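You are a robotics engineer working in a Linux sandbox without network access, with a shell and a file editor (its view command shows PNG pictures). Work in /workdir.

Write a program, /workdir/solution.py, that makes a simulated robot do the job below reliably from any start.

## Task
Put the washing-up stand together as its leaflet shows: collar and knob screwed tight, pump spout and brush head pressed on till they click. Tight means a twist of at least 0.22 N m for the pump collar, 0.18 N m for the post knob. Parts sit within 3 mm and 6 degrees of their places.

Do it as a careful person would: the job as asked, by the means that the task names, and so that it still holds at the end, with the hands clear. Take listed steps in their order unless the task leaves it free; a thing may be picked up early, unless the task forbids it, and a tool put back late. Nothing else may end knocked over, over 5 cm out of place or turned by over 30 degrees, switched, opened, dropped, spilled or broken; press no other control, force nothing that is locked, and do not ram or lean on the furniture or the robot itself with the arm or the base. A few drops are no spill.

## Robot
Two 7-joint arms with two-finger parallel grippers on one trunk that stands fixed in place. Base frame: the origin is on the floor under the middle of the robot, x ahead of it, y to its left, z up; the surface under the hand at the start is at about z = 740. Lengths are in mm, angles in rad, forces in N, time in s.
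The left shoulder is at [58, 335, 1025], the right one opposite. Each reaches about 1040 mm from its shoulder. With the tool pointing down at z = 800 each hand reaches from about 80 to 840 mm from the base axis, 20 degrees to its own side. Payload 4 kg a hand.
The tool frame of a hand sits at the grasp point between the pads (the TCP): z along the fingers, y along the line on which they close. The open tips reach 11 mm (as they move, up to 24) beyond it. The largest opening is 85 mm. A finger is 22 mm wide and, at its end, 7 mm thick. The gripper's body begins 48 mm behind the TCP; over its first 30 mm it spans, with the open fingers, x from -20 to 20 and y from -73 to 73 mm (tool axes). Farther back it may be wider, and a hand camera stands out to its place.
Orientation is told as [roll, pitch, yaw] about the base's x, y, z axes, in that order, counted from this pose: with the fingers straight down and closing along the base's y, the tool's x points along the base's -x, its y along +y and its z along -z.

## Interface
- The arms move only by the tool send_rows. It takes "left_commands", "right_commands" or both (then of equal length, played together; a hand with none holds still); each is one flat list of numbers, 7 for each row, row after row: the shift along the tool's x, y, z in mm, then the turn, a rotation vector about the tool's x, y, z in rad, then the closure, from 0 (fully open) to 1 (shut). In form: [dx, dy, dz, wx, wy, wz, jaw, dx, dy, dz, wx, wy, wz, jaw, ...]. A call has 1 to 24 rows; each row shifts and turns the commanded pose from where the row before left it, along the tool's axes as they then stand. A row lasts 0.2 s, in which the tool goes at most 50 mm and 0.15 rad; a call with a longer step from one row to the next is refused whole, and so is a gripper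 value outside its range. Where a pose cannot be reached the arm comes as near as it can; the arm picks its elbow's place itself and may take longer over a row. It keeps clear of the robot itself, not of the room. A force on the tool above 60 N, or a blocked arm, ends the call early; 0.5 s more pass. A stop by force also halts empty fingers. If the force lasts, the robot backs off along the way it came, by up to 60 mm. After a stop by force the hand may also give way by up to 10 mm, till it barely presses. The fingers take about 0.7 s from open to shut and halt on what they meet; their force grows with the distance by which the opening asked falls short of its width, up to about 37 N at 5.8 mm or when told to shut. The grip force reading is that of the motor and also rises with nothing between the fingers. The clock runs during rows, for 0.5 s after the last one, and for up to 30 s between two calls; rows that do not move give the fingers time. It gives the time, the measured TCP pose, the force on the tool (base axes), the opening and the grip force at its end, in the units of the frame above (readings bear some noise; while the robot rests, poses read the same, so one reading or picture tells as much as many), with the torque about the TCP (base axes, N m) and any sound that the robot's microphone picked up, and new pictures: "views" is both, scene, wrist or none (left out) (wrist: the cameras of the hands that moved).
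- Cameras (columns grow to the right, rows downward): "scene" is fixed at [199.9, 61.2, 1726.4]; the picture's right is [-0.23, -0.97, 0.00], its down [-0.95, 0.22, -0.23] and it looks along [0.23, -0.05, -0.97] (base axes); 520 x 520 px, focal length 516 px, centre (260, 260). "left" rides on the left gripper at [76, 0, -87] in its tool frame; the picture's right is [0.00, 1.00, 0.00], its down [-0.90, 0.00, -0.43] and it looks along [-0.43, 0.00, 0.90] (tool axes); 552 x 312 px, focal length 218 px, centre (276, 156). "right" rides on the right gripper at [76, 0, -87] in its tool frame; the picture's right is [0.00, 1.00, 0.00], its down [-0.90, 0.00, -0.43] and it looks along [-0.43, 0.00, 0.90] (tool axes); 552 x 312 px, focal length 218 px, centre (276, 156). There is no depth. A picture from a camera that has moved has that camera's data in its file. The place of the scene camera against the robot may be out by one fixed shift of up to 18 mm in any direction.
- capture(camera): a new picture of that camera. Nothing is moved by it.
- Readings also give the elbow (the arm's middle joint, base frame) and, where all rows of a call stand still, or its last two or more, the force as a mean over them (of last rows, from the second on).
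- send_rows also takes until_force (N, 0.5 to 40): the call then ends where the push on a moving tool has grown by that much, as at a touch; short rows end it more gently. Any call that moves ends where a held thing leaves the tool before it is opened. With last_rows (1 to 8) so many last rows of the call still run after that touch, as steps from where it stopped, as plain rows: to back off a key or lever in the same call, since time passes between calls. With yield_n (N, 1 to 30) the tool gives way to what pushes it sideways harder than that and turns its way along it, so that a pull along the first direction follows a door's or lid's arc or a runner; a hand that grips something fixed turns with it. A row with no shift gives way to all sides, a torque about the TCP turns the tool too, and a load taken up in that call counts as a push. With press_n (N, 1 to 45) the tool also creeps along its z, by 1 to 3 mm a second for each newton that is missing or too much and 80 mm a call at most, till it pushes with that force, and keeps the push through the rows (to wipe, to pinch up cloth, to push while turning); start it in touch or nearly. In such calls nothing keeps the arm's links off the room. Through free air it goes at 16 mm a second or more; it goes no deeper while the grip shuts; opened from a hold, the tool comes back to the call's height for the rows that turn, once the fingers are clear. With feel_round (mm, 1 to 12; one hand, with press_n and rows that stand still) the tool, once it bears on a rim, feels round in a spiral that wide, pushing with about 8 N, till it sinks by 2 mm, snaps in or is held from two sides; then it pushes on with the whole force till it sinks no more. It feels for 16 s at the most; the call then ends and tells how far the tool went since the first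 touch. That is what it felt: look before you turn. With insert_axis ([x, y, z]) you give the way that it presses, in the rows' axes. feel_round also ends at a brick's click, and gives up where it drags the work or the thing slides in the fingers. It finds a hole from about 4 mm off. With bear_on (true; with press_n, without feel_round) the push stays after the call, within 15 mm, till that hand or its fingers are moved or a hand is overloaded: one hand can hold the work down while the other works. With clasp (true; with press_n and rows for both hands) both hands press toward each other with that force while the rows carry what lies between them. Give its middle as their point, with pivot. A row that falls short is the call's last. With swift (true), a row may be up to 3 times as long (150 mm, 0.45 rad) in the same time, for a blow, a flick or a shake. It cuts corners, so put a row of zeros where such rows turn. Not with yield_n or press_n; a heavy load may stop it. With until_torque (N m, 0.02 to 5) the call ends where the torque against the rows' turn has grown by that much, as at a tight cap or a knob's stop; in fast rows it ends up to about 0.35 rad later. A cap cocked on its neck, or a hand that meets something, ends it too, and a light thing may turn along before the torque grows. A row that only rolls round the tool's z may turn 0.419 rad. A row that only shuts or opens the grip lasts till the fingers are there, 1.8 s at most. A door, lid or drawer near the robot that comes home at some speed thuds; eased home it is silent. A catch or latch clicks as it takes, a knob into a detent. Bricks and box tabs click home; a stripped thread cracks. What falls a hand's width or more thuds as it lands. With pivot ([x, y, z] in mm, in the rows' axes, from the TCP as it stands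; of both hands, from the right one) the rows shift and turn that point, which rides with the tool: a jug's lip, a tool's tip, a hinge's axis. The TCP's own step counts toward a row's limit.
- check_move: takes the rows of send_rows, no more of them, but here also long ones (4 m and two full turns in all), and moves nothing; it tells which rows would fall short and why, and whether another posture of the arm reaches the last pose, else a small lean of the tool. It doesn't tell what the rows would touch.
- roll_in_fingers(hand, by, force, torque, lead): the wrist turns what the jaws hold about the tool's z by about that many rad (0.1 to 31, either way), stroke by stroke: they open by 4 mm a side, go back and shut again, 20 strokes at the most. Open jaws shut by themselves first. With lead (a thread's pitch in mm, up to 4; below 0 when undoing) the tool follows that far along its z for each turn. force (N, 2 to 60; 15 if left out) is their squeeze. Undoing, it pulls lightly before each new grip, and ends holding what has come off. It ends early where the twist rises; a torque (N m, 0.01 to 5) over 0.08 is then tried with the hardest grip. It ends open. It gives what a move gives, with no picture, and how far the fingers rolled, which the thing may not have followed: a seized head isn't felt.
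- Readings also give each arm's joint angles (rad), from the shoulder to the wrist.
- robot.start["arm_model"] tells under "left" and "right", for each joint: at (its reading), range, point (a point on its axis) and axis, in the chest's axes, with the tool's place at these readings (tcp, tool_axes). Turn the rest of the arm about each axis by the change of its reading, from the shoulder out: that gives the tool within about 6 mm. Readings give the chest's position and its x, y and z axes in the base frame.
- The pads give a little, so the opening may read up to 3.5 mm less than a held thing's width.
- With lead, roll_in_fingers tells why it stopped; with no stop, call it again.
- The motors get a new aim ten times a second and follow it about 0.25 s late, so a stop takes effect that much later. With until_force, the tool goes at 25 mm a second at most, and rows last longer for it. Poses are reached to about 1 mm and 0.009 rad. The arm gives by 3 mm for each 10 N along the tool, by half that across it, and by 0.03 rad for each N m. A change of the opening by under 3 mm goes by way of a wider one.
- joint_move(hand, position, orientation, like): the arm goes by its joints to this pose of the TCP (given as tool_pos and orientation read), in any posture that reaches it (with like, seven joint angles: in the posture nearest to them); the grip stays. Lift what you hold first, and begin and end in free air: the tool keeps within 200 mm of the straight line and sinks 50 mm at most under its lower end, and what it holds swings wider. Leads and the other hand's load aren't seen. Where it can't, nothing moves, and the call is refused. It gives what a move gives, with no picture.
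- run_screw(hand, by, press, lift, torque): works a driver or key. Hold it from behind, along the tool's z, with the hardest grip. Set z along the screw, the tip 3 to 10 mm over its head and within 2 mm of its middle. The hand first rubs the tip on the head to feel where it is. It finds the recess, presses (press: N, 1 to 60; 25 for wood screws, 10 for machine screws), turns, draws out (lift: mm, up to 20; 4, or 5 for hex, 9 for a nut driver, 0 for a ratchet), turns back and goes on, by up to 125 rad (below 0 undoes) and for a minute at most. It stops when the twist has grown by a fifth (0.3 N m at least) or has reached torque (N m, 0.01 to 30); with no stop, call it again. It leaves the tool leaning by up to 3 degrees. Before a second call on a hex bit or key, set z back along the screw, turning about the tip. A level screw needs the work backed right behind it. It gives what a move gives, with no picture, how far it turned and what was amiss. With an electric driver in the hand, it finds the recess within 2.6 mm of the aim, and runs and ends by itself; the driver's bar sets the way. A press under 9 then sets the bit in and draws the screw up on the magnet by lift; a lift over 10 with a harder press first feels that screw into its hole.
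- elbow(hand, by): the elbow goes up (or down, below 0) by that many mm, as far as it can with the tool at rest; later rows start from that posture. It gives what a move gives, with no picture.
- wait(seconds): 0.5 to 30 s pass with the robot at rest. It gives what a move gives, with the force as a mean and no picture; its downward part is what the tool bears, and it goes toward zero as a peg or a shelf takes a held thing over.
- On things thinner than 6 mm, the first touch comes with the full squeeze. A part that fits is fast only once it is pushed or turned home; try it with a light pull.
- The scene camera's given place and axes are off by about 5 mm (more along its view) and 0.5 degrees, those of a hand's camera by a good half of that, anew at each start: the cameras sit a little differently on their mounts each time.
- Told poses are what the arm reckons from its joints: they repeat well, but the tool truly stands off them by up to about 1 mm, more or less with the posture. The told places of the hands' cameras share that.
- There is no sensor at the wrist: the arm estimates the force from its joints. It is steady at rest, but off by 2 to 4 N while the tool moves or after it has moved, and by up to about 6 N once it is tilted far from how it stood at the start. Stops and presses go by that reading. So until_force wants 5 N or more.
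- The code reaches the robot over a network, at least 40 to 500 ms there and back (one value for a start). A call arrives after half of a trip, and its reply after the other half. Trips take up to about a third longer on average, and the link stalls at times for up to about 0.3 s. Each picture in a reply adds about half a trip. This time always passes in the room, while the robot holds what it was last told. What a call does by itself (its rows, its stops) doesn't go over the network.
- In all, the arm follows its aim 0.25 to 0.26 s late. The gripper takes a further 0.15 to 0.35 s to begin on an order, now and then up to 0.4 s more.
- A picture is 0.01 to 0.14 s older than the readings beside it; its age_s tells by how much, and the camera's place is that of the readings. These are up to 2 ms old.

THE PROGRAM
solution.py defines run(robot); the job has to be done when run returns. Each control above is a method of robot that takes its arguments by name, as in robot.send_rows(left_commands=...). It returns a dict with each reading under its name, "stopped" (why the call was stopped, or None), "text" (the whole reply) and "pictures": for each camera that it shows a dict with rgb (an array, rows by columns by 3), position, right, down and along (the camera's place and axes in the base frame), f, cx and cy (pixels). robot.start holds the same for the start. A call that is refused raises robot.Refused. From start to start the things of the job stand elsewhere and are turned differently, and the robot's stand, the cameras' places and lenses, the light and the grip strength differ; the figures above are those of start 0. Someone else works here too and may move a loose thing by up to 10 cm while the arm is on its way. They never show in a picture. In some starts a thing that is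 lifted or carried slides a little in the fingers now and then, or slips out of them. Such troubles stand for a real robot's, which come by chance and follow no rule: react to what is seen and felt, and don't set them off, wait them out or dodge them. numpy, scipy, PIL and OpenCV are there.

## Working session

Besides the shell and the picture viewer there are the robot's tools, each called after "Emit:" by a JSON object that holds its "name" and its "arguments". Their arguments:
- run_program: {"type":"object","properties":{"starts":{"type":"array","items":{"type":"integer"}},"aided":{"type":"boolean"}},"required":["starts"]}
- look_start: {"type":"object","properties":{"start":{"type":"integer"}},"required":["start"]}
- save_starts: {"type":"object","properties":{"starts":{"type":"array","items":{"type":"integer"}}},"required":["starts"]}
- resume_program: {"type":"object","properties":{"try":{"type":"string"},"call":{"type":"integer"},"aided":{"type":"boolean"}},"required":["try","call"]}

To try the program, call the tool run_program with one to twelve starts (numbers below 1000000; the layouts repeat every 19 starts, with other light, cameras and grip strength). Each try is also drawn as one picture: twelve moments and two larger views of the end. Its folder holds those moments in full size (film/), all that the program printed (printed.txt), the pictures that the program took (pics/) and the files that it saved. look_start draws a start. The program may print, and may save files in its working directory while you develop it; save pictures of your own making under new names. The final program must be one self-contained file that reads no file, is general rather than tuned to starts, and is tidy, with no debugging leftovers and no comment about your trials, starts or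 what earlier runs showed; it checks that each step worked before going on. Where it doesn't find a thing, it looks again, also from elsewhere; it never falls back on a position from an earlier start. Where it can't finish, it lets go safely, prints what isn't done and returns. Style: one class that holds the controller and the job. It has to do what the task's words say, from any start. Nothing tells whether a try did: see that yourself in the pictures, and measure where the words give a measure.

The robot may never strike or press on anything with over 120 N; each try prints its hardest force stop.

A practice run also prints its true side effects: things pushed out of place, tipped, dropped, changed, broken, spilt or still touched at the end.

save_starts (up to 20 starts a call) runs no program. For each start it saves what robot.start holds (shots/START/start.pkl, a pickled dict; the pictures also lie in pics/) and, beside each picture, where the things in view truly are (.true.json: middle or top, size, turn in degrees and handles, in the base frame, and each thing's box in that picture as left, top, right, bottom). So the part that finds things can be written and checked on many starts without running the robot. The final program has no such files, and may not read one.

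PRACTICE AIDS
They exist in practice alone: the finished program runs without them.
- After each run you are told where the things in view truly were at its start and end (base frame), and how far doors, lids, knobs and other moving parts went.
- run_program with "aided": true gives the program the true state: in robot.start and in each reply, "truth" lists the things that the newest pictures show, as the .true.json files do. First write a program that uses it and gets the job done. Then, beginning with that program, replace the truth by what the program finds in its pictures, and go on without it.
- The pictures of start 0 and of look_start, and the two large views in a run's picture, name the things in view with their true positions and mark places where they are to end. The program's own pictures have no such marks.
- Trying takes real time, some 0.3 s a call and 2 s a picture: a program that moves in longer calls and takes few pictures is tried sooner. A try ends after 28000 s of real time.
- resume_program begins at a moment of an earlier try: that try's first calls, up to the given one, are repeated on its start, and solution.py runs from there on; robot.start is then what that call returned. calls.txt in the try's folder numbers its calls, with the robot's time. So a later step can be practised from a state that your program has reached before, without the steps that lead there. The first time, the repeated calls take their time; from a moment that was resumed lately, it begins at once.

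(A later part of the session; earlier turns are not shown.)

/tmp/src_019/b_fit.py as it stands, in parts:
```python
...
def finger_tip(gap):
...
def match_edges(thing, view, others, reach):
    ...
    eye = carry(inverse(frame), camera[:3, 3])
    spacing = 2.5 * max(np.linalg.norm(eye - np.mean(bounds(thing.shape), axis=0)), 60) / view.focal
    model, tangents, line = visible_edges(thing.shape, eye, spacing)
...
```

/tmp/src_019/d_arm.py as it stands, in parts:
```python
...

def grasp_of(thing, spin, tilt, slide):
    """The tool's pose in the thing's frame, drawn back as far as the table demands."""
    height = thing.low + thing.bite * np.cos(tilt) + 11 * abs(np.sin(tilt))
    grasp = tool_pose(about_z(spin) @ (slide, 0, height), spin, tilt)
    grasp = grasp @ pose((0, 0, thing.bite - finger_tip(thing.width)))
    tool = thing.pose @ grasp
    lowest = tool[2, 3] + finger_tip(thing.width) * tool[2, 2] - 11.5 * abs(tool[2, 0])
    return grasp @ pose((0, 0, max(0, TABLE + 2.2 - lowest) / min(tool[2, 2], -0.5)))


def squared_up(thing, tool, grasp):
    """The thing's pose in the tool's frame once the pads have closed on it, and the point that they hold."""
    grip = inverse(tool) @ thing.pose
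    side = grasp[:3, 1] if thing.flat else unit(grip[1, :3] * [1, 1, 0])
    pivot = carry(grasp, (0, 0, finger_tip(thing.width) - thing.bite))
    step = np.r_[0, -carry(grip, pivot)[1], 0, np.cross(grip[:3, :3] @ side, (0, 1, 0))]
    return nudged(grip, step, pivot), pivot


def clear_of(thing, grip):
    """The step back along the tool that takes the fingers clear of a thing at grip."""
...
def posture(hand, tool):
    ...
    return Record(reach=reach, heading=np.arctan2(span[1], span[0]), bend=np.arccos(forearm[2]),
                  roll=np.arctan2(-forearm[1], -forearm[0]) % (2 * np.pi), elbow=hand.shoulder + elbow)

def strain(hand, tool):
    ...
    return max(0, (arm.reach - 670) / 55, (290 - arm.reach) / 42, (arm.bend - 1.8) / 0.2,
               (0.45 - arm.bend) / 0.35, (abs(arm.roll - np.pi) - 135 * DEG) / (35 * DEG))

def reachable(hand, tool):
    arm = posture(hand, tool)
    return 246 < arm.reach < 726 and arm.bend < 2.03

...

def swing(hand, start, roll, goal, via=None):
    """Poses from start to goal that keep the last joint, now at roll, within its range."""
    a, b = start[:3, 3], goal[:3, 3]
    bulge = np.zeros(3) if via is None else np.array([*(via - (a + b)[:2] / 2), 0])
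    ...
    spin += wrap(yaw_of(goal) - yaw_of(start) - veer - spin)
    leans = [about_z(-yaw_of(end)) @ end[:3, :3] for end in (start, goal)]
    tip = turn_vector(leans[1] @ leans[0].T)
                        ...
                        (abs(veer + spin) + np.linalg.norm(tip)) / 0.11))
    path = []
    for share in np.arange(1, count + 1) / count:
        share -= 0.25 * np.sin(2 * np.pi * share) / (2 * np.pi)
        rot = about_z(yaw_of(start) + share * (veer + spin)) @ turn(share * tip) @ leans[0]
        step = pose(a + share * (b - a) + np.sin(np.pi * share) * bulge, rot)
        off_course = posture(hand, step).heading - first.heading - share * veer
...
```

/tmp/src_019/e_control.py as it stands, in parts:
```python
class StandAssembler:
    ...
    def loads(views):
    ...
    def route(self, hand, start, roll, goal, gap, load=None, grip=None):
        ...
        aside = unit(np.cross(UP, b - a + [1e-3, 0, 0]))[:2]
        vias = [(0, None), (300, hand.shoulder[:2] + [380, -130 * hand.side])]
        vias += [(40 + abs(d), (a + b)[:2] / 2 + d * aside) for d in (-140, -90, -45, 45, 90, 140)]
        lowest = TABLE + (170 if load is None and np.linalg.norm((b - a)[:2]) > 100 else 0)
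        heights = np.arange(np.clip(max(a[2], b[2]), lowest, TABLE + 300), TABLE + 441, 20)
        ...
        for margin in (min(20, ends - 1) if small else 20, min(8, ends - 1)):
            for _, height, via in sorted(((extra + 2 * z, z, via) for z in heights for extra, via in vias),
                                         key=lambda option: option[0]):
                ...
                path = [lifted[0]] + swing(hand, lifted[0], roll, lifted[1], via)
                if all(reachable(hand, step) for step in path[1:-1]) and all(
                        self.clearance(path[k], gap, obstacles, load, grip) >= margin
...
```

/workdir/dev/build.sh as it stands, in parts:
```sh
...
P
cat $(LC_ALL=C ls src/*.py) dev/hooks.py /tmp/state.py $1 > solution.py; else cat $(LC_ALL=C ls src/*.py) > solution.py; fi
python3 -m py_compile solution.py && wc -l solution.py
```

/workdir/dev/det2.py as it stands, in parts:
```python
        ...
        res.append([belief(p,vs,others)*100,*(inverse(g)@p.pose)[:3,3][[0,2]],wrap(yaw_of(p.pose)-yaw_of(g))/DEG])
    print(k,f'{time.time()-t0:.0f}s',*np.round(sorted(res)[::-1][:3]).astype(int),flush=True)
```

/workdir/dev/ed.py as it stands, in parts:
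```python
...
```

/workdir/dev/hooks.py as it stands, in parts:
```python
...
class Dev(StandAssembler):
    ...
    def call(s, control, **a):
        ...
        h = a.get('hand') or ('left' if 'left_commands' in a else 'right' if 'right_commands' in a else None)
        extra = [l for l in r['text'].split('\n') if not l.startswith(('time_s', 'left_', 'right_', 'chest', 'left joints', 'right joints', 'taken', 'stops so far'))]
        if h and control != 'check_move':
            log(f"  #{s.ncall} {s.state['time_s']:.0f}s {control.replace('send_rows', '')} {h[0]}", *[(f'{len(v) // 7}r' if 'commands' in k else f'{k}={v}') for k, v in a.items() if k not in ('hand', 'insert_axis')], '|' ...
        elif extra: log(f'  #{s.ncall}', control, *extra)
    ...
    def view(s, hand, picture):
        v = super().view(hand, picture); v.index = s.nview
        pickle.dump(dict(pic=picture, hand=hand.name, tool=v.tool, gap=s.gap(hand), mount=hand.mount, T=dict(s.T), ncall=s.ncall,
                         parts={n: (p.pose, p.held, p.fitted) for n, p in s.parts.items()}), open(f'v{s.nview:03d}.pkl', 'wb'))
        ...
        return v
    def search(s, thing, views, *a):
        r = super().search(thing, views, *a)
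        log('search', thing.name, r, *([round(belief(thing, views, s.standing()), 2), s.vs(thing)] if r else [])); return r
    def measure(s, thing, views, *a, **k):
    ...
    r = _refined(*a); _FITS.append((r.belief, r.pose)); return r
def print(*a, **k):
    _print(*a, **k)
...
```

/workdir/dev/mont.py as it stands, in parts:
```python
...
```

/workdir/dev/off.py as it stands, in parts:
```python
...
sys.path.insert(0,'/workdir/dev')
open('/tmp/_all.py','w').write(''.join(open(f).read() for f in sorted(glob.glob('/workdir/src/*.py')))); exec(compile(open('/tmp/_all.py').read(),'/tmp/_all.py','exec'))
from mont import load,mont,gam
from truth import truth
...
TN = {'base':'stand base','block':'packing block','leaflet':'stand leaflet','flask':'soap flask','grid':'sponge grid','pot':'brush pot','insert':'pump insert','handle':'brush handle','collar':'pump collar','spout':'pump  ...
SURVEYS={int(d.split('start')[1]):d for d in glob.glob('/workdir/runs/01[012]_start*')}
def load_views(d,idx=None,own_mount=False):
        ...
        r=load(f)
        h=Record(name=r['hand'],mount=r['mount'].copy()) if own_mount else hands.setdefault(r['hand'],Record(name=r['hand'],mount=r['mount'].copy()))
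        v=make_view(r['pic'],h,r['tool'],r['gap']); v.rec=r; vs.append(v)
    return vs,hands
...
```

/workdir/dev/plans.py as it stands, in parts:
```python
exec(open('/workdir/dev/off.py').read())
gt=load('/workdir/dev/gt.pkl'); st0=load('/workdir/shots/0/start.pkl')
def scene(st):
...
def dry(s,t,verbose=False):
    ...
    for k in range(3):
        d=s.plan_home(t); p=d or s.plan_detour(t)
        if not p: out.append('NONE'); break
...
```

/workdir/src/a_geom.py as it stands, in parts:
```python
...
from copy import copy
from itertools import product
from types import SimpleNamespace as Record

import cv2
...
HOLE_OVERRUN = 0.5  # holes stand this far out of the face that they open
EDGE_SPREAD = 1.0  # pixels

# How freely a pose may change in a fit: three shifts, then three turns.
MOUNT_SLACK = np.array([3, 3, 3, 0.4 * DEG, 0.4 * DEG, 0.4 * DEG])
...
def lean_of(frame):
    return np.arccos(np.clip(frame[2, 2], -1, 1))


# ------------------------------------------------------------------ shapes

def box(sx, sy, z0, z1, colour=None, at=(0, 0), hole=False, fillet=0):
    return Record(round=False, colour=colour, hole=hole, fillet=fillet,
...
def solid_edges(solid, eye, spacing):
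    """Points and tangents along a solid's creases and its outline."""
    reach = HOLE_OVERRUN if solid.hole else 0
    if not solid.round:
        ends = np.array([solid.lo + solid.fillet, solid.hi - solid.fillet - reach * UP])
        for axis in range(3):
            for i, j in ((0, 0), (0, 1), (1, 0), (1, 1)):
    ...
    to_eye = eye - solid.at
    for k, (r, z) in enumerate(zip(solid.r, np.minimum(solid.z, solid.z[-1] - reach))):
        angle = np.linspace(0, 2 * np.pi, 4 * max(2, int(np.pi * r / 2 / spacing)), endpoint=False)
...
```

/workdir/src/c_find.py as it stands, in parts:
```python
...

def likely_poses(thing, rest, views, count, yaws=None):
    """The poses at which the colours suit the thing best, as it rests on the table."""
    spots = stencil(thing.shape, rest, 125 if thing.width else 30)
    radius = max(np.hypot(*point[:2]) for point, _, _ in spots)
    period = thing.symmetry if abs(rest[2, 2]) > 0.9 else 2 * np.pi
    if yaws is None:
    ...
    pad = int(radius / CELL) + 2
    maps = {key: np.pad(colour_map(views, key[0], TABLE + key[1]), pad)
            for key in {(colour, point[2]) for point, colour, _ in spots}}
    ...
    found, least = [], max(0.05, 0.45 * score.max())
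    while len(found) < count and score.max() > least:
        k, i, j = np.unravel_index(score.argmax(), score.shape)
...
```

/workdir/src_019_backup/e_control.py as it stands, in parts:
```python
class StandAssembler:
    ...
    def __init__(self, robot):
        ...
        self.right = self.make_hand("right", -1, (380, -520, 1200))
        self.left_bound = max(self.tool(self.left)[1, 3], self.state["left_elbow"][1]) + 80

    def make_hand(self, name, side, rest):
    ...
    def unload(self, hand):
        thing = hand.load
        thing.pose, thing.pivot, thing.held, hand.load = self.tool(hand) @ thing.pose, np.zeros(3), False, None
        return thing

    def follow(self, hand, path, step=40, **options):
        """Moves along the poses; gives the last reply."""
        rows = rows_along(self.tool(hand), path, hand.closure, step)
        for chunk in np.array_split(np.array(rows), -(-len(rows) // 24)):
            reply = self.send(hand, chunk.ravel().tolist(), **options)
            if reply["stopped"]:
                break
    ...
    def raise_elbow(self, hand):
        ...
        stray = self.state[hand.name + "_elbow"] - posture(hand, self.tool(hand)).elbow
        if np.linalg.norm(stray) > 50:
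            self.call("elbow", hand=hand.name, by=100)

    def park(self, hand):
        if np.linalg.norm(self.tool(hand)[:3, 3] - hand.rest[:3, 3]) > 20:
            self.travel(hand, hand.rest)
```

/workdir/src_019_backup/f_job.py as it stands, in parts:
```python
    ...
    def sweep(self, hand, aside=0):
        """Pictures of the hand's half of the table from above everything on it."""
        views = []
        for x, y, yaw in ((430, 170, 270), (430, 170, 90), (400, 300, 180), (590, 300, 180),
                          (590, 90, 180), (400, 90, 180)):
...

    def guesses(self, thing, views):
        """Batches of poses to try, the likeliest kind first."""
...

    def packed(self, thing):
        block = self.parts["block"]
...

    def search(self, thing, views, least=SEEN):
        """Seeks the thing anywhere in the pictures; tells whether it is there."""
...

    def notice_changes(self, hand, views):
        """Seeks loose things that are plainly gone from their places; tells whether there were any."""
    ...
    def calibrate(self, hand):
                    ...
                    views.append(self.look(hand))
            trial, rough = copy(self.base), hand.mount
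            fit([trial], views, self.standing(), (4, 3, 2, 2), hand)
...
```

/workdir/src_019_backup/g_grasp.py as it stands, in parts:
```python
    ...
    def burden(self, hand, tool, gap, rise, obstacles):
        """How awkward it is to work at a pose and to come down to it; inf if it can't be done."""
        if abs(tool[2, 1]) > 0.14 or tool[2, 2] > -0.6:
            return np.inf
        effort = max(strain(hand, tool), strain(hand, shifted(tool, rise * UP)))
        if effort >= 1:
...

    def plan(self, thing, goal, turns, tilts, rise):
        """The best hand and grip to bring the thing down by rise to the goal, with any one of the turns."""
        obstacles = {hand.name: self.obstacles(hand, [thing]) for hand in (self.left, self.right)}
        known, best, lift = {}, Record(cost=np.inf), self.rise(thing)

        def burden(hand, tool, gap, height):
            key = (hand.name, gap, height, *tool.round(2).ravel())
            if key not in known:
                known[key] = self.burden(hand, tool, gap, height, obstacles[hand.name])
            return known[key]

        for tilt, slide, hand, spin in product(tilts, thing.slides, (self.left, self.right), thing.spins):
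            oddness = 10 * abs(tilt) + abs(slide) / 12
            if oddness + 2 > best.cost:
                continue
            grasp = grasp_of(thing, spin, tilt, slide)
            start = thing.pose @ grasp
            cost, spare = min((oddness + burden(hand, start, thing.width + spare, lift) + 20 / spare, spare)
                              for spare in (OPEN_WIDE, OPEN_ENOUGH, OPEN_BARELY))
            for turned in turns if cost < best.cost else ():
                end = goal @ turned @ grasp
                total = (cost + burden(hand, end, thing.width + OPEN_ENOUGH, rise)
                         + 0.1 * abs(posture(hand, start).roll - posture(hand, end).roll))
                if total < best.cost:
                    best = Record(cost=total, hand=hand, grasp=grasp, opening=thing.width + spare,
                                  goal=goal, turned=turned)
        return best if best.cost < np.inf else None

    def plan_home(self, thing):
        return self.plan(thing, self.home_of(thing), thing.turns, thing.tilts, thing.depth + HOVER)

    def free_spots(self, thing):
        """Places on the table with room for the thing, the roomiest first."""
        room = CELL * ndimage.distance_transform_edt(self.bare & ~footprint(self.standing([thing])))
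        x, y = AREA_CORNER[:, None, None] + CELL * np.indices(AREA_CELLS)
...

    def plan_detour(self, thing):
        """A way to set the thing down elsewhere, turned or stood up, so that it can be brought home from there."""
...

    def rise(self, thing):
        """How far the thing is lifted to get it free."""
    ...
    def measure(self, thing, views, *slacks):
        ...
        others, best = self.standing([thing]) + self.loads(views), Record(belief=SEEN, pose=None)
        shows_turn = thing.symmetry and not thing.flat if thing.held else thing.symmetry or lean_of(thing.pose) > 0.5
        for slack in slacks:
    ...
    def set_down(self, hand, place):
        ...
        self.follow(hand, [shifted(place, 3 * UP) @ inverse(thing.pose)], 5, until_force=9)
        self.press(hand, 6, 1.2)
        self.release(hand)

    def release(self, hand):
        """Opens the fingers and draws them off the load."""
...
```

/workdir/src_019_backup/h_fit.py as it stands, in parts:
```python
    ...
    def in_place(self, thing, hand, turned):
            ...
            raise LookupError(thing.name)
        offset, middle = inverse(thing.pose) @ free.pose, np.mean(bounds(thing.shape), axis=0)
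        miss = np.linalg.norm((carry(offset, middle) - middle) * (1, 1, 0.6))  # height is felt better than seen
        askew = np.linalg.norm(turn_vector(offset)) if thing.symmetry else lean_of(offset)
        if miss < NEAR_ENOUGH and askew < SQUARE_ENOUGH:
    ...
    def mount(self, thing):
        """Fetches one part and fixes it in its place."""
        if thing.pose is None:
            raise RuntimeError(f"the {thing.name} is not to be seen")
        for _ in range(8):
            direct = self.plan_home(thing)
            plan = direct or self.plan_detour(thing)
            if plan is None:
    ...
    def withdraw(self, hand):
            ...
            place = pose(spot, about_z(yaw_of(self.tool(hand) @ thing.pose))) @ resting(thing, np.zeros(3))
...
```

```bash
cd /workdir && python3 - <<'P'
exec(open('dev/ed.py').read())
sub('src/a_geom.py',
('''    reach = HOLE_OVERRUN if solid.hole else 0
    if not solid.round:
        ends = np.array([solid.lo + solid.fillet, solid.hi - solid.fillet - reach * UP])
''','''    heights = (0, solid.hi[2] - HOLE_OVERRUN) if solid.hole else (solid.lo[2], solid.hi[2])
    if not solid.round:
        ends = np.array([solid.lo + solid.fillet, solid.hi - solid.fillet])
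        ends[:, 2] = np.clip(ends[:, 2], *heights)
'''),
('np.minimum(solid.z, solid.z[-1] - reach)','np.clip(solid.z, *heights)'))
sub('src/b_fit.py',('eye - np.mean(bounds(thing.shape), axis=0)','eye - thing.middle'))
sub('src/h_fit.py',('''        offset, middle = inverse(thing.pose) @ free.pose, np.mean(bounds(thing.shape), axis=0)
        miss = np.linalg.norm((carry(offset, middle) - middle) * (1, 1, 0.6))  # height is felt better than seen
''','''        offset = inverse(thing.pose) @ free.pose
        miss = np.linalg.norm((carry(offset, thing.middle) - thing.middle) * (1, 1, 0.6))  # height is seen less well
'''))
sub('src/f_job.py',
(('    def guesses(self','    def packed'),'''    def guesses(self, thing, views, tumbled):
        """Batches of poses to try, the likeliest kind first."""
        block = self.parts["block"]
        if thing.name in PACKED and block.pose is not None:
            yield [block.pose @ pose((side * 28, 0, PACKED[thing.name])) for side in (-1, 1)]
        if not tumbled:
            facing_robot = np.arange(140, 220, 3) * DEG if thing.name == "leaflet" else None
            yield likely_poses(thing, thing.rests[0], views, 5, facing_robot)
            return
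        for rest, floor in product(thing.rests, (0, bounds(self.base.shape)[1][2])):
            batch = [guess for guess in likely_poses(thing, shifted(rest, floor * UP), views, 4)
                     if not floor or self.over_base(carry(guess, thing.middle))]
            if batch and (thing.symmetry or on_side(rest)):
                batch += [nudged(batch[0], yaw * np.eye(6)[5], thing.middle) for yaw in ANY_YAW[1:]]
            yield batch

    def over_base(self, point):
        return distance(self.base.shape, carry(inverse(self.base.pose), (*point[:2], TABLE + 1))) < 10

'''),
(('    def search(self','    def notice_changes'),'''    def search(self, thing, views, least=SEEN, tumbled=False):
        """Seeks the thing anywhere in the pictures, lying any way up if tumbled; tells whether it is there."""
        riders = [(p, inverse(thing.pose) @ p.pose) for p in self.riders(thing)]
        others = self.standing([thing] + [p for p, _ in riders])
        screens = others + [p for p, _ in riders] + self.loads(views)
        best, trial = Record(belief=0), copy(thing)
        trial.pivot = thing.middle
        for batch in self.guesses(thing, views, tumbled):
            found = Record(belief=0)
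            for trial.pose in batch:
                if any(overlap(trial, o) for o in others if not (o.name == "block" and self.packed(trial))):
                    continue
                for rider, offset in riders:
                    rider.pose = trial.pose @ offset
                fit([trial], views, screens, (5, 3, 2) if thing.width else (9, 5, 3, 2))
                found = max(found, Record(belief=belief(trial, views, screens), pose=trial.pose), key=BELIEF)
            if found.belief and thing.width:
                found = polished(thing, found, views, screens, ON_TABLE)
            best = max(best, found, key=BELIEF)
            if best.belief > SURE and not tumbled:
                break
        if best.belief and tumbled:
            propped = polished(thing, best, views, screens, TUMBLED)
            best = propped if propped.belief > best.belief + 2 * CLEARLY_BETTER else best
        if best.belief > least:
            thing.pose = best.pose
        for rider, offset in riders:
            rider.pose = thing.pose @ offset
        return best.belief > least

    def look_round(self, hand, spots):
        """Pictures from low over the spots, with the camera on another side each time."""
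        views = []
        for spot, swivel in zip(spots, np.linspace(-1.7, 1.7, len(spots))):
            heading = posture(hand, tool_pose(spot, 0)).heading
            tool = self.clear_above(hand, tool_pose(spot, heading + np.pi + swivel))
            if tool is not None:
                self.travel(hand, tool)
                views.append(self.look(hand))
        return views

    def inspect(self, thing):
        """Makes out from close by which way up a loose part lies; tells whether it is there."""
        spot = carry(thing.pose, thing.middle) + 45 * UP
        hand = min(self.left, self.right, key=lambda h: strain(h, tool_pose(spot, np.pi)) - h.side * spot[1] / 300)
        if not hand.load:
            self.set_gap(hand, 85)
        views = self.look_round(hand, [spot] * 3)
        return not views or self.search(thing, views, SEEN + CLEARLY_BETTER, tumbled=True)

    def find_again(self, thing, hand):
        """Looks for a thing that has left its place: near that place first, then everywhere."""
        views = []
        for offset in ((-70, 0), (20, 70), (20, -70)) if thing.pose is not None else ():
            place = np.clip(thing.pose[:2, 3] + offset, (300, -330), (590, 330))
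            tool = tool_pose((*place, TABLE + 280), np.pi)
            if strain(hand, tool) < 1:
                self.travel(hand, self.clear_above(hand, tool, tool))
                views.append(self.look(hand))
        for helper in (hand, self.other(hand), None):
            if views and not thing.width and self.search(thing, views, SEEN + (0.15 if helper else 0.05)):
                return
            if views and thing.width and self.search(thing, views, SEEN - 0.1, tumbled=True) and self.inspect(thing):
                return
            if helper:
                views += self.sweep(helper)
        raise RuntimeError(f"the {thing.name} is not to be seen")

'''),
(('''            views = []
            for along, swivel in''','''            trial, rough'''),'''            views = self.look_round(hand, carry(self.base.pose, [(-30, 0, 90), (30, 0, 90)] * 2))
'''),
)
sub('src/a_geom.py',('from itertools import product\n','from itertools import product\nfrom operator import attrgetter\n'),
('EDGE_SPREAD = 1.0  # pixels\n','EDGE_SPREAD = 1.0  # pixels\nBELIEF, COST = attrgetter("belief"), attrgetter("cost")\n'),
('''    return np.arccos(np.clip(frame[2, 2], -1, 1))
''','''    return np.arccos(np.clip(frame[2, 2], -1, 1))


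def on_side(frame):
    return abs(frame[2, 2]) < 0.95
'''))
sub('src/c_find.py',('thing.symmetry if abs(rest[2, 2]) > 0.9 else 2 * np.pi','2 * np.pi if on_side(rest) else thing.symmetry'))
sub('src/d_arm.py',
(('def grasp_of','def squared_up'),'''def grasp_of(thing, spin, tilt, slide):
    """The tool's pose in the thing's frame."""
    height = thing.low + thing.bite * np.cos(tilt) + 11 * abs(np.sin(tilt))
    grasp = tool_pose(about_z(spin) @ (slide, 0, height), spin, tilt)
    return grasp @ pose((0, 0, thing.bite - finger_tip(thing.width)))


def off_floor(thing, place, grasp):
    """The grasp, raised till the finger tips are clear of what the thing lies on at that place."""
    up = place[2, :3]
    lowest = up @ carry(grasp, (0, 0, finger_tip(thing.width))) - 11.5 * abs(up @ grasp[:3, 0])
    return shifted(grasp, max(0, (thing.cloud @ up).min() + 2.2 - lowest) * up)


def workable(tool):
    """Whether the closing line is about level and the fingers point well down."""
    return (np.abs(tool[..., 2, 1]) < 0.14) & (tool[..., 2, 2] < -0.6)


'''),
('elbow=hand.shoulder + elbow)','elbow=hand.shoulder + elbow,\n                  wrist=hand.shoulder + span)'),
('''(abs(arm.roll - np.pi) - 135 * DEG) / (35 * DEG))''','''(abs(arm.roll - np.pi) - 135 * DEG) / (35 * DEG), (190 - arm.wrist[0]) / 60)'''),
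('and arm.bend < 2.03','and arm.bend < 2.03 and arm.wrist[0] > 120'),
)
sub('src/e_control.py',
('''        self.left_bound = max(self.tool(self.left)[1, 3], self.state["left_elbow"][1]) + 80
''','''        self.left_bound = max(self.left.shoulder[1] + 125, self.tool(self.left)[1, 3] + 60)
        self.burdens = {}
'''),
('''        if np.linalg.norm(stray) > 50:
            self.call("elbow", hand=hand.name, by=100)
''','''        if np.linalg.norm(stray) > 50:
            self.call("elbow", hand=hand.name, by=100)
        joints, tool = self.state[hand.name + "_joint angles"], self.tool(hand)
        if abs(joints[2]) > 1.7 and tool[2, 3] > TABLE + 290:  # the shoulder is wound half a turn
            unwound = [-hand.side * posture(hand, tool).heading, 0.2, 0, joints[3], 0, *joints[5:]]
            with suppress(self.robot.Refused):
                self.call("joint_move", hand=hand.name, position=self.state[hand.name + "_tool_pos"],
                          orientation=self.state[hand.name + "_orientation"], like=[float(a) for a in unwound])
'''))
sub('src/g_grasp.py',
('''        if abs(tool[2, 1]) > 0.14 or tool[2, 2] > -0.6:
            return np.inf
''',''),
(('    def plan(self','    def free_spots'),'''    def plan(self, thing, goal, turns, tilts, rise):
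        """The best hand and grip to bring the thing down by rise to the goal, with any one of the turns."""
        obstacles = {hand.name: self.obstacles(hand, [thing]) for hand in (self.left, self.right)}
        best, lift, turns = Record(cost=np.inf), self.rise(thing), np.array(turns)

        def burden(hand, tool, gap, height):
            key = (hand.name, gap, height, (tool.round(2) + 0).tobytes())
            if key not in self.burdens:
                self.burdens[key] = self.burden(hand, tool, gap, height, obstacles[hand.name])
            return self.burdens[key]

        for tilt, slide, spin in product(tilts, thing.slides, thing.spins):
            oddness, grasp = 10 * abs(tilt) + abs(slide) / 12, grasp_of(thing, spin, tilt, slide)
            choices = turns[workable(turns @ grasp)] if oddness + 2 < best.cost and workable(thing.pose @ grasp) else []
            if not len(choices):
                continue
            grasp = off_floor(thing, choices[0], off_floor(thing, thing.pose, grasp))
            start = thing.pose @ grasp
            for hand in (self.left, self.right):
                cost, spare = min((oddness + burden(hand, start, thing.width + spare, lift) + 20 / spare, spare)
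                                  for spare in (OPEN_WIDE, OPEN_ENOUGH, OPEN_BARELY))
                for turned in choices if cost < best.cost else ():
                    end = goal @ turned @ grasp
                    total = cost + burden(hand, end, thing.width + OPEN_ENOUGH, rise)
                    if total < best.cost:
                        total += 0.1 * abs(posture(hand, start).roll - posture(hand, end).roll)
                        best = min(best, Record(cost=total, hand=hand, grasp=grasp, opening=thing.width + spare,
                                                goal=goal, turned=turned), key=COST)
        return best if best.cost < np.inf else None

    def plan_home(self, thing):
        return self.plan(thing, self.home_of(thing), thing.turns, thing.tilts, thing.depth + HOVER)

'''),
(('    def plan_detour','    def rise'),'''    def plan_stage(self, thing, stages):
        """The best move to one of the stages, counting the cost of the way home from there."""
        moves = []
        for stage in stages:
            move = self.plan(thing, stage.goal, stage.turns, ANY_TILT, HOVER)
            if move:
                move.cost += stage.cost + 30
                moves.append(move)
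        return min(moves, key=COST, default=None)

    def plan_detour(self, thing):
        """The first of the moves that turn the thing, or stand it up, at a free spot till it can be brought home."""
        trial, moves = copy(thing), []
        rests = [rest for rest in thing.rests if lean_of(rest) < max(lean_of(thing.pose), lean_of(thing.rests[0])) + 1]
        for spot in self.free_spots(thing):
            stages = []
            for rest in rests:
                ways = [pose(rot=about_z(yaw)) @ rest for yaw in ANY_YAW]
                nearer = [stage for stage in stages if lean_of(stage.turns[0]) < lean_of(rest) - 1]
                for turns in [way @ thing.turns for way in ways] if on_side(rest) else [ways]:
                    trial.pose = pose(spot) @ turns[0]
                    onward = self.plan_home(trial) or self.plan_stage(trial, nearer)
                    if onward:
                        stages.append(Record(goal=pose(spot), turns=turns, cost=onward.cost))
            moves += filter(None, [self.plan_stage(thing, stages)])
            if len(moves) == 3:
                break
        return min(moves, key=COST, default=None)

'''),
('thing.symmetry or lean_of(thing.pose) > 0.5','thing.symmetry or on_side(thing.pose)'),
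('''        self.press(hand, 6, 1.2)
        self.release(hand)
''','''        self.press(hand, 6, 1.2)
        self.release(hand)
        thing.pose = place
'''))
sub('src/h_fit.py',
('''        if thing.pose is None:
            raise RuntimeError(f"the {thing.name} is not to be seen")
        for _ in range(8):
''','''        if thing.pose is None:
            self.find_again(thing, self.right)
        for _ in range(12):
            self.burdens.clear()
'''),
(('''        thing = hand.load
        for spot in self.free_spots(thing) if thing''','''        with suppress(RuntimeError, LookupError):
            self.park'''),'''        thing = hand.load
        for spot in self.free_spots(thing) if thing else ():
            places = [pose(spot, about_z(yaw)) @ rest @ turned
                      for rest, turned, yaw in product(thing.rests, thing.turns, ANY_YAW)]
            with suppress(RuntimeError, LookupError):
                for place in places:
                    tool = place @ inverse(thing.pose)
                    if hand.load and workable(tool) and self.burden(hand, tool, 85, HOVER, self.obstacles(hand)) < 8:
                        self.set_down(hand, place)
'''))
sub('dev/hooks.py',("'el', round(s.state[h + '_elbow'][1]),","'j3', round(s.state[h + '_joint angles'][2], 1), 'el', round(s.state[h + '_elbow'][1]),"),
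('''    def search(s, thing, views, *a):
        r = super().search(thing, views, *a)
        log('search', thing.name, r,''','''    def search(s, thing, views, *a, **k):
        _POL.clear(); t0 = time.time(); r = super().search(thing, views, *a, **k)
        log('search', thing.name, r, f'{time.time() - t0:.0f}s', *([[v.index for v in views], *_POL] if k else []),'''),
('''def print(*a, **k):''','''_POL = []; _polished = polished
def polished(t, f, *a):
    r = _polished(t, f, *a); _POL.append(f'{lean_of(r.pose) / DEG:.0f}@{carry(r.pose, t.cloud)[:, 2].min() - TABLE:.0f}:{r.belief:.2f}'); return r
def print(*a, **k):'''),
("'stops so far'","'stops so far', 'hardest press'"))
sub('dev/plans.py',('d=s.plan_home(t); p=d','s.burdens.clear(); d=s.plan_home(t); p=d'),('range(3)','range(5)'))
P
cat > dev/surv.py <<'P'
exec(open('/workdir/dev/off.py').read())
# offline survey check on saved runs: surv.py run ...
st0=load('/workdir/shots/0/start.pkl')
for run in sys.argv[1:]:
    d=glob.glob('/workdir/runs/'+run)[0]; s=StandAssembler(Record(start=st0)); vs,hands=load_views(d,range(14)); t0=time.time()
    own=[[v for v in vs if v.hand is h] for h in hands.values()]
    for h,o in zip(hands.values(),own): h.table_tone=table_tone(o); h.told_mount=h.mount.copy()
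    for least in (.2,SEEN):
        if s.search(s.base,vs,least):
            for h,o in zip(hands.values(),own): h.mount=h.told_mount; fit([s.base],o,hand=h)
    T=vs[-1].rec['T']; out=[]
    for n in SEARCH_ORDER:
        p=s.parts[n]
        if not s.search(p,vs): out.append(n+' MISS'); continue
        e=np.linalg.norm((carry(p.pose,np.mean(bounds(p.shape),0))-T[TN[n]]['centre'])[:2]) if TN[n] in T else -1
        out.append(f'{n[:4]} {belief(p,vs,s.standing()):.2f}'.replace('0.','.')+(f'/{e:.0f}mm' if e>2.5 else ''))
    print(run[-2:],f'{time.time()-t0:.0f}s',*out,flush=True)
P
export OMP_NUM_THREADS=1; python3 dev/surv.py 019_start{41,45,46,38,44,47} > /tmp/a.txt 2>&1 & python3 dev/surv.py 019_start{51,52,56,49,50,53} > /tmp/b.txt 2>&1; wait; cat /tmp/a.txt /tmp/b.txt
```

```text
Traceback (most recent call last):
  File "/workdir/dev/surv.py", line 9, in <module>
    if s.search(s.base,vs,least):
       ~~~~~~~~^^^^^^^^^^^^^^^^^
  File "/tmp/_all.py", line 1044, in search
    screens = others + [p for p, _ in riders] + self.loads(views)
                                                ~~~~~~~~~~^^^^^^^
  File "/tmp/_all.py", line 889, in loads
    return [hand.load] if hand.load and all(view.hand is hand for view in views) else []
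                          ^^^^^^^^^
AttributeError: 'types.SimpleNamespace' object has no attribute 'load'
Traceback (most recent call last):
  File "/workdir/dev/surv.py", line 9, in <module>
    if s.search(s.base,vs,least):
       ~~~~~~~~^^^^^^^^^^^^^^^^^
  File "/tmp/_all.py", line 1044, in search
    screens = others + [p for p, _ in riders] + self.loads(views)
                                                ~~~~~~~~~~^^^^^^^
  File "/tmp/_all.py", line 889, in loads
    return [hand.load] if hand.load and all(view.hand is hand for view in views) else []
                          ^^^^^^^^^
AttributeError: 'types.SimpleNamespace' object has no attribute 'load'
```

```bash
cd /workdir && sed -i "s/Record(name=r\['hand'\],mount=r\['mount'\].copy())/Record(name=r['hand'],load=None,mount=r['mount'].copy(),table_tone=r.get('tone'))/g" dev/off.py && sed -i "s/v.rec=r;/v.rec=r; v.index=int(f[-7:-4]);/" dev/off.py && sed -i "s/mount=hand.mount, T=/mount=hand.mount, tone=getattr(hand, 'table_tone', None), T=/" dev/hooks.py
export OMP_NUM_THREADS=1; python3 dev/surv.py 019_start{41,45,46,38,44,47} > /tmp/a.txt 2>&1 & python3 dev/surv.py 019_start{51,52,56,49,50,53} > /tmp/b.txt 2>&1; wait; cat /tmp/a.txt /tmp/b.txt
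```

```text
41 29s bloc .82 leaf .75/26mm post .72 flas .72 hand .86 pot .74 head .84 grid .91 bar .85 spou .78 knob .78 inse .72 coll .86
45 38s bloc .88 leaflet MISS post .81 flas .84 hand .92 pot .83 head .73 grid .94 bar .89 spou .84 knob .89 inse .85 coll .90
46 34s bloc .88 leaf .67/29mm post .84 flas .83 hand .89 pot .79 head .85 grid .89 bar .90 spou .83 knob .79 inse .81 coll .87
38 29s bloc .91 leaf .89/25mm post .83 flas .80 hand .91 pot .77 head .85 grid .92 bar .91 spou .85 knob .80 inse .80 coll .86
44 42s bloc .90 leaf .69/26mm post .71 flas .79 hand .89 pot .74 head .78 grid .90 bar .87 spou .78 knob .77 inse .81 coll .86
47 33s bloc .89 leaf .75/28mm post .80 flas .81 hand .91 pot .78 head .83 grid .92 bar .89 spou .85 knob .80 inse .82 coll .81
51 36s bloc .78 leaf .62/27mm post .72 flas .70 hand .78 pot .70 head .75 grid .88 bar .88 spou .75/3mm knob .71 inse .76 coll .78
52 31s bloc .86 leaf .74/27mm post .81 flas .75 hand .88 pot .76 head .72/3mm grid .90 bar .90 spou .80 knob .79 inse .81 coll .79
56 46s bloc .91 leaflet MISS post .84 flas .79 hand .86 pot .79 head .84 grid .89 bar .91 spou .81 knob .76 inse .84 coll .89
49 30s bloc .89 leaf .79/27mm post .81 flas .85 hand .90 pot .81 head .83 grid .93 bar .89 spou .86 knob .81 inse .79 coll .87
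50 34s bloc .81 leaf .76/26mm post .76 flas .78 hand .87 pot .76 head .80 grid .93 bar .90 spou .81 knob .76 inse .76 coll .78
53 32s bloc .91 leaf .68/28mm post .86 flas .85 hand .92 pot .80 head .87 grid .93 bar .90 spou .84 knob .83 inse .82 coll .89
```

```bash
cd /workdir && dev/par.sh dev/plans.py 2>&1 | cut -c1-260
```

```text
Traceback (most recent call last):
  File "/workdir/dev/plans.py", line 1, in <module>
    exec(open('/workdir/dev/off.py').read())
    ~~~~^^^^^^^^^^^^^^^^^^^^^^^^^^^^^^^^^^^^
  File "<string>", line 6, in <module>
NameError: name 'np' is not defined
29 10 insert:r10/10/24/0
30 11 insert:l12/20/24/0 post:r7/10/24/0
31 9 grid:r10/0/24/10 insert:r11/10/24/0
32 7 insert:r17/42/24/0 post:l5/10/24/0
33 10 insert:r10/10/24/0 head:r6/10/24/0
34 12 insert:r9/10/24/0
35 11 insert:r10/10/24/0
36 14 insert:l11/10/24/0
37 9 grid:l8/10/24/0 insert:r20/42/24/0
```

```bash
cd /workdir && python3 - <<'P'
exec(open('dev/ed.py').read())
sub('dev/off.py',(("open('/tmp/_all.py','w')","from mont"),"_src=''.join(open(f).read() for f in sorted(glob.glob('/workdir/src/*.py'))); open('/tmp/_all.py','w').write(_src); exec(compile(_src,'/tmp/_all.py','exec'))\n"))
P
grep -h 'search leaflet' runs/019_start{45,56}/log.txt; python3 -c "
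import sys; sys.path.insert(0,'dev')
from mont import load
for s in (45,56): print(load(f'runs/019_start{s}/v013.pkl')['T'].get('stand leaflet'))
print(list(load('runs/019_start45/v013.pkl')['T']))"
cat > dev/plans2.py <<'P'
exec(open('/workdir/dev/plans.py').read().split("if __name__")[0])
rng=np.random.default_rng(1)
for st in map(int,sys.argv[1:]):
    s=scene(st)
    for n in STEPS:
        t=s.parts[n]; p0=t.pose; spots=s.free_spots(t)
        for rest in t.rests:
            if lean_of(rest)<.1: continue
            t.pose=pose(spots[rng.integers(len(spots))],about_z(rng.uniform(0,7)))@rest; t0=time.time()
            print(st,n,round(lean_of(rest)/DEG),t.pose[:2,3].round(),*dry(s,t,True),f'{time.time()-t0:.0f}s',flush=True)
        t.pose=s.home_of(t); t.fitted=True
P
export OMP_NUM_THREADS=1; python3 dev/plans.py 19 20 21 22 23 24 25 26 27 28 > /tmp/a.txt 2>&1 & timeout 550 python3 dev/plans2.py 19 > /tmp/b.txt 2>&1; wait; cat /tmp/a.txt /tmp/b.txt
```

```text
search leaflet True 0.77 at [708.2  60.3 872.5] y-97.0 l63.0 | err [-25.8   4.3  -0.5] y-97.0 l0
search leaflet True 0.73 at [679.3  30.7 872.5] y-88.1 l63.0 | err [-26.7  -0.3  -0.5] y-88.0 l0
{'name': 'stand leaflet', 'centre': [734.0, 56.0, 873.0], 'size': [420.0, 193.0, 265.0], 'yaw': -97.0, 'tilt': 0, 'foot_top_z': [740.0, 1005.0]}
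{'name': 'stand leaflet', 'centre': [706.0, 31.0, 873.0], 'size': [420.0, 193.0, 265.0], 'yaw': -88.0, 'tilt': 0, 'foot_top_z': [740.0, 1005.0]}
['stand base', 'soap flask', 'pump insert', 'sponge grid', 'brush pot', 'brush handle', 'square post', 'cloth bar', 'pump collar', 'pump spout', 'brush head', 'post knob', 'packing block', 'link piece', 'stand leaflet', 'power block', 'lamp module']
19 12 insert:r10/10/24/0
20 12 insert:r9/10/24/0
21 13 insert:l10/10/24/0
22 7 insert:r11/10/24/0
23 10 insert:l10/10/24/0
24 9 insert:r10/10/24/0
25 12 insert:detour[537. 293.]l64/80/24/0,r16/30/24/0
26 9 insert:l18/42/24/0
27 9 grid:l8/10/24/0 insert:l10/10/24/0
28 13 insert:l10/10/24/0 bar:l12/0/14/30
19 flask 90 [ 310. -222.] detour[360.  62.]l48/50/24/0 r3/0/24/0 5s
19 flask 180 [579. 251.] detour[513. 284.]l105/130/24/0 detour[513. 284.]l48/50/24/0 NOROUTE1 l3/0/24/0 12s
19 grid 90 [584. 244.] detour[369. 125.]l97/70/24/0 detour[ 387. -268.]r49/40/24/0 r7/0/24/0 35s
19 grid 90 [ 434. -209.] NONE 43s
19 pot 90 [389. 119.] detour[ 387. -268.]r50/50/24/0 r6/0/24/0 13s
19 pot 180 [579. 251.] detour[ 387. -268.]r110/130/14/0 detour[513. 284.]l49/40/24/0 l5/0/24/0 28s
19 insert 82 [ 358. -223.] r15/42/24/0 0s
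19 handle 93 [ 436. -233.] detour[ 387. -268.]r97/80/24/11 detour[369. 125.]r46/50/24/12 r2/0/24/0 10s
19 collar 90 [ 348. -199.] detour[579. 329.]r49/50/24/0 l4/0/24/0 5s
19 collar 180 [ 387. -268.] detour[519. 290.]l110/130/24/0 detour[ 387. -268.]r49/40/24/0 r5/0/24/0 17s
19 spout 90 [428. 319.] NONE 3s
19 spout 90 [404. 265.] NONE 3s
19 spout 180 [468. 266.] NONE 3s
19 head 90 [570. 345.] detour[507. 329.]l44/40/24/0 l3/0/24/0 5s
19 head 180 [435. 329.] detour[393. 269.]l109/130/24/0 detour[507. 329.]r50/40/24/0 l3/0/24/0 13s
19 post 90 [498. 276.] detour[507. 329.]l61/80/24/15 l14/42/24/16 1s
19 bar 90 [ 382. -256.] NONE 3s
19 bar 153 [374.   9.] NONE 4s
19 bar 180 [369.   5.] NONE 4s
19 knob 90 [499. 324.] detour[579. 329.]l91/70/24/0 detour[507. 329.]l46/40/24/3 l4/0/24/0 7s
19 knob 180 [393. 269.] detour[393. 269.]l111/130/24/2 detour[507. 329.]r52/40/24/3 l4/0/24/0 14s
```

```bash
cd /workdir && cat > /tmp/t1.py <<'P'
exec(open('/workdir/dev/plans.py').read().split("if __name__")[0])
s=scene(19); t=s.parts['flask']
t.pose=pose((579,251,740),about_z(1.0))@t.rests[2]
rng=np.random.default_rng(1); spots=s.free_spots(t)
# random pairs of workable poses: how often is there no route?
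def rand(h):
    while True:
        q=tool_pose((rng.uniform(280,620),rng.uniform(-300,380),800),rng.uniform(0,7),rng.choice([0,-40,40,-50,50])*DEG)
        if s.burden(h,q,60,22,s.obstacles(h))<12: return q
bad=0
for k in range(60):
    h=(s.left,s.right)[k%2]; a,b=rand(h) if k%3 else h.rest,rand(h); t0=time.time()
    r=s.route(h,a,posture(h,a).roll,b,60)
    if not r:
        bad+=1
        for z in (1000,):
            l=[raised(h,e,z) for e in (a,b)]; p=swing(h,l[0],posture(h,a).roll,l[1]); ar=[posture(h,q) for q in p]
            print(h.name,a[:3,3].round(),a[:3,2],b[:3,3].round(),b[:3,2],'z',l[0][2,3],l[1][2,3],'reach',round(min(x.reach for x in ar)),round(max(x.reach for x in ar)),'bend',round(max(x.bend for x in ar),2),'wx',round(min(x.wrist[0] for x in ar)),'clr',round(min(s.clearance(q,60,s.obstacles(h)) for q in p)),f'{time.time()-t0:.0f}s')
print(bad)
P
cat > /tmp/t2.py <<'P'
exec(open('/workdir/dev/off.py').read())
st0=load('/workdir/shots/0/start.pkl')
for run in ('019_start45','019_start56','019_start51'):
    d='/workdir/runs/'+run; s=StandAssembler(Record(start=st0)); vs,hands=load_views(d,range(14))
    cp=load(d+'/cp_flask.pkl')
    for h in hands.values(): h.table_tone=table_tone([v for v in vs if v.hand is h]); h.mount=cp['hands'][h.name]['mount']
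    t=s.parts['leaflet']; g=cp['parts']['leaflet']['pose']; print(run,g[:3,3],yaw_of(g)/DEG)
    for q in likely_poses(t,t.rests[0],vs,5,np.arange(140,220,3)*DEG):
        t.pose=q; fit([t],vs,[],(9,5,3,2)); print('  ',q[:3,3],yaw_of(q)/DEG,'->',t.pose[:3,3],round(yaw_of(t.pose)/DEG),round(belief(t,vs,[]),2))
P
export OMP_NUM_THREADS=1; python3 /tmp/t1.py > /tmp/a.txt 2>&1 & python3 /tmp/t2.py; wait; cat /tmp/a.txt
```

```text
019_start45 [707.79  60.4  872.77] -97.03294697438918
   [539.55  34.98 872.77] -88.00000000000001 -> [542.54  35.63 872.77] -89 0.19
   [542.55   1.98 872.77] -88.00000000000001 -> [544.07   0.48 872.77] -88 0.19
   [542.55 -40.02 872.77] -88.00000000000001 -> [545.38 -40.79 872.77] -88 0.18
   [539.55  61.98 872.77] -88.00000000000001 -> [541.74  64.56 872.77] -89 0.18
   [542.55 -19.02 872.77] -88.00000000000001 -> [544.25 -18.45 872.77] -88 0.19
019_start56 [678.9   30.68 872.77] -88.13723850512399
   [533.56 -18.97 872.77] -94.00000000000003 -> [536.97 -20.04 872.77] -94 0.15
   [536.56   2.03 872.77] -94.00000000000003 -> [539.92  -3.1  872.77] -93 0.17
   [533.56 -36.97 872.77] -94.00000000000003 -> [536.52 -35.2  872.77] -93 0.15
   [530.56 -69.97 872.77] -94.00000000000003 -> [532.92 -68.56 872.77] -94 0.16
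   [536.56  20.03 872.77] -94.00000000000003 -> [539.44  17.46 872.77] -94 0.14
019_start51 [763.64 197.81 872.77] -91.55707583442599
   [764.56 218.03 872.77] -94.00000000000003 -> [763.46 199.13 872.77] -92 0.67
   [764.55 197.01 872.77] -91.0 -> [763.46 198.76 872.77] -92 0.67
   [683.56  79.96 872.77] -85.00000000000003 -> [684.74  77.7  872.77] -85 0.09
   [920.58 134.15 872.77] -109.0 -> [926.34 148.52 872.77] -110 0.25
   [764.55 167.01 872.77] -91.0 -> [762.73 169.35 872.77] -92 0.54
right [377. 114. 800.] [ 0.  0. -1.] [620.  23. 800.] [-0.37  0.67 -0.64] z 1000.0 1000.0 reach 620 815 bend 2.41 wx 377 clr 40 1s
1
```

```bash
cd /workdir && python3 - <<'P'
exec(open('dev/ed.py').read())
sub('src/d_arm.py',
('''def swing(hand, start, roll, goal, via=None):
    """Poses from start to goal that keep the last joint, now at roll, within its range."""
''','''def swing(hand, start, roll, goal, via=None, righting=1):
    """Poses from start to goal that keep the last joint, now at roll, within its range.

    With righting above 1 the tool stands more upright on the way than at its ends.
    """
'''),
(('    leans = [about_z(-yaw_of(end))','    path = []'),'''    leans = [turn_vector(about_z(-yaw_of(end)) @ end[:3, :3] @ TOOL_DOWN) for end in (start, goal)]
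    count = 2 + int(max((np.linalg.norm(b - a) + 2 * np.linalg.norm(bulge)) / 25,
                        (abs(veer + spin) + np.linalg.norm(leans[1] - leans[0])) / 0.11 + 4 * (righting - 1)))
'''),
('''        rot = about_z(yaw_of(start) + share * (veer + spin)) @ turn(share * tip) @ leans[0]
''','''        lean = (1 - share) ** righting * leans[0] + share ** righting * leans[1]
        rot = about_z(yaw_of(start) + share * (veer + spin)) @ turn(lean) @ TOOL_DOWN
'''))
sub('src/e_control.py',
(('        vias = [(0, None)','        lowest = TABLE'),'''        inward = hand.shoulder[:2] + [380, -130 * hand.side]
        ways = [(0, None, 1), (200, None, 4), (300, inward, 1), (400, inward, 4)]  # extra length, via, righting
        ways += [(40 + abs(d), (a + b)[:2] / 2 + d * aside, 1) for d in (-140, -90, -45, 45, 90, 140)]
'''),
(('            for _, height, via in sorted','                if all(reachable'),'''            for height, (_, *way) in sorted(product(heights, ways), key=lambda option: 2 * option[0] + option[1][0]):
                lifted = [raised(hand, end, height) for end in (start, goal)]
                path = [lifted[0]] + swing(hand, lifted[0], roll, lifted[1], *way)
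'''))
sub('src/c_find.py',
('''def likely_poses(thing, rest, views, count, yaws=None):
    """The poses at which the colours suit the thing best, as it rests on the table."""
''','''def likely_poses(thing, rest, views, free, yaws=None):
    """The poses at which the colours suit the thing best, as it rests over the free cells."""
'''),
('np.pad(colour_map(views, key[0], TABLE + key[1]), pad)','np.pad(colour_map(views, key[0], TABLE + key[1]) * free, pad)'),
('while len(found) < count and','while len(found) < (5 if thing.width else 8) and'))
sub('src/f_job.py',
(('    def guesses(self','    def packed'),'''    def guesses(self, thing, views, others, tumbled):
        """Batches of poses to try, the likeliest kind first."""
        def free(floor):
            heights = [carry(o.pose, o.cloud)[:, 2] - TABLE - floor for o in others]
            return ~footprint([o for o, z in zip(others, heights) if z.min() < 3 and z.max() > 12])

        block = self.parts["block"]
        if thing.name in PACKED and block.pose is not None:
            yield [block.pose @ pose((side * 28, 0, PACKED[thing.name])) for side in (-1, 1)]
        if not tumbled:
            facing_robot = np.arange(140, 220, 3) * DEG if thing.name == "leaflet" else None
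            yield likely_poses(thing, thing.rests[0], views, free(0), facing_robot)
            return
        deck = bounds(self.base.shape)[1][2]
        for rest, (floor, cells) in product(thing.rests, [(0, free(0)), (deck, free(deck) & footprint([self.base]))]):
            batch = likely_poses(thing, shifted(rest, floor * UP), views, cells)
            if batch and (thing.symmetry or on_side(rest)):
                batch += [nudged(batch[0], yaw * np.eye(6)[5], thing.middle) for yaw in ANY_YAW[1:]]
            yield batch

'''),
('self.guesses(thing, views, tumbled)','self.guesses(thing, views, others, tumbled)'))
P
export OMP_NUM_THREADS=1; (python3 /tmp/t1.py; python3 dev/surv.py 019_start{41,45,46} 011_start{19,20,22,23,24,25,26,27,28} ) > /tmp/a.txt 2>&1 & python3 dev/surv.py 019_start{51,52,56} 012_start{29,30,31,32,33,34,35,36,37} > /tmp/b.txt 2>&1; wait; cat /tmp/a.txt /tmp/b.txt | sed 's#/2[4-9]mm##'
```

```text
0
41 25s bloc .82 leaf .75 post .72 flas .72 hand .86 pot .74 head .84 grid .91 bar .85 spou .78 knob .78 inse .72 coll .86
45 31s bloc .88 leaf .77 post .81 flas .84 hand .92 pot .83 head .73 grid .94 bar .89 spou .84 knob .89 inse .85 coll .90
46 28s bloc .88 leaf .67 post .84 flas .83 hand .89 pot .79 head .85 grid .89 bar .90 spou .83 knob .79 inse .81 coll .87
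19 26s bloc .89 leaf .90 post .72 flas .81 hand .84 pot .76 head .83 grid .89 bar .90 spou .78 knob .79 inse .76 coll .82
20 30s bloc .88 leaf .71 post .88 flas .45/9mm hand .90 pot .83 head .69 grid .93 bar .90 spou .78 knob .86 inse .84 coll .85
22 30s bloc .82 leaf .71 post .84 flas .73 hand .89 pot .77 head .85 grid .83 bar .85 spou .77 knob .74 inse .69/275mm coll .83
23 25s bloc .91 leaf .82 post .87 flas .86 hand .93 pot .82 head .88 grid .92 bar .92 spou .83 knob .89 inse .81 coll .91
24 26s bloc .89 leaf .81 post .83 flas .83 hand .88 pot .79 head .88 grid .91 bar .89 spou .82 knob .79 inse .78 coll .89
25 36s bloc .90 leaf .77 post .81 flas .74 hand .90 pot .79 head .80 grid .91 bar .91 spou .84 knob .79 inse .84 coll .93
26 35s bloc .89 leaf .65 post .79 flas .82 hand .90 pot .79 head .74 grid .90 bar .88 spou .82 knob .83 inse .81 coll .83
27 30s bloc .87 leaf .62 post .86 flas .76 hand .88 pot .78 head .87 grid .81 bar .89 spou .82 knob .78 inse .77 coll .81
28 29s bloc .80 leaf .77 post .71 flas .79 hand .90 pot .78 head .77 grid .79 bar .85 spou .84 knob .79 inse .77 coll .76
51 31s bloc .78 leaf .62 post .72 flas .70 hand .78 pot .70 head .75 grid .88 bar .88 spou .75/3mm knob .71 inse .76 coll .78
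52 27s bloc .86 leaf .74 post .81 flas .75 hand .88 pot .76 head .72/3mm grid .90 bar .90 spou .80 knob .79 inse .81 coll .79
56 36s bloc .91 leaf .73 post .84 flas .79 hand .86 pot .79 head .84 grid .89 bar .91 spou .81 knob .76 inse .84 coll .89
29 26s bloc .90 leaf .70 post .82 flas .82 hand .88 pot .78 head .81 grid .91 bar .87 spou .83 knob .78 inse .80 coll .83
30 24s bloc .88 leaf .77 post .90 flas .80 hand .88 pot .81 head .79 grid .91 bar .84 spou .83 knob .81 inse .81 coll .86
31 25s bloc .89 leaf .78 post .85 flas .83 hand .91 pot .80 head .76 grid .95 bar .91 spou .85 knob .83 inse .79 coll .91
32 30s bloc .86 leaf .65 post .79 flas .78 hand .85 pot .74 head .82 grid .91 bar .88 spou .77 knob .74 inse .78 coll .86
33 25s bloc .86 leaf .75 post .82 flas .76 hand .88 pot .78 head .77 grid .90 bar .86 spou .81 knob .77 inse .80 coll .81
34 28s bloc .89 leaf .77 post .84 flas .79 hand .89 pot .75 head .86 grid .93 bar .89 spou .84 knob .79 inse .81 coll .85
35 29s bloc .84 leaf .71 post .80 flas .79 hand .86 pot .74 head .84 grid .92 bar .88 spou .81 knob .77 inse .75 coll .85
36 28s bloc .86 leaf .72 post .77 flas .81 hand .88 pot .77 head .84 grid .89 bar .86 spou .76 knob .71 inse .74 coll .85
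37 35s bloc .90 leaf .68 post .83 flas .73 hand .87 pot .75 head .81 grid .92 bar .91 spou .83 knob .75 inse .83 coll .82
```

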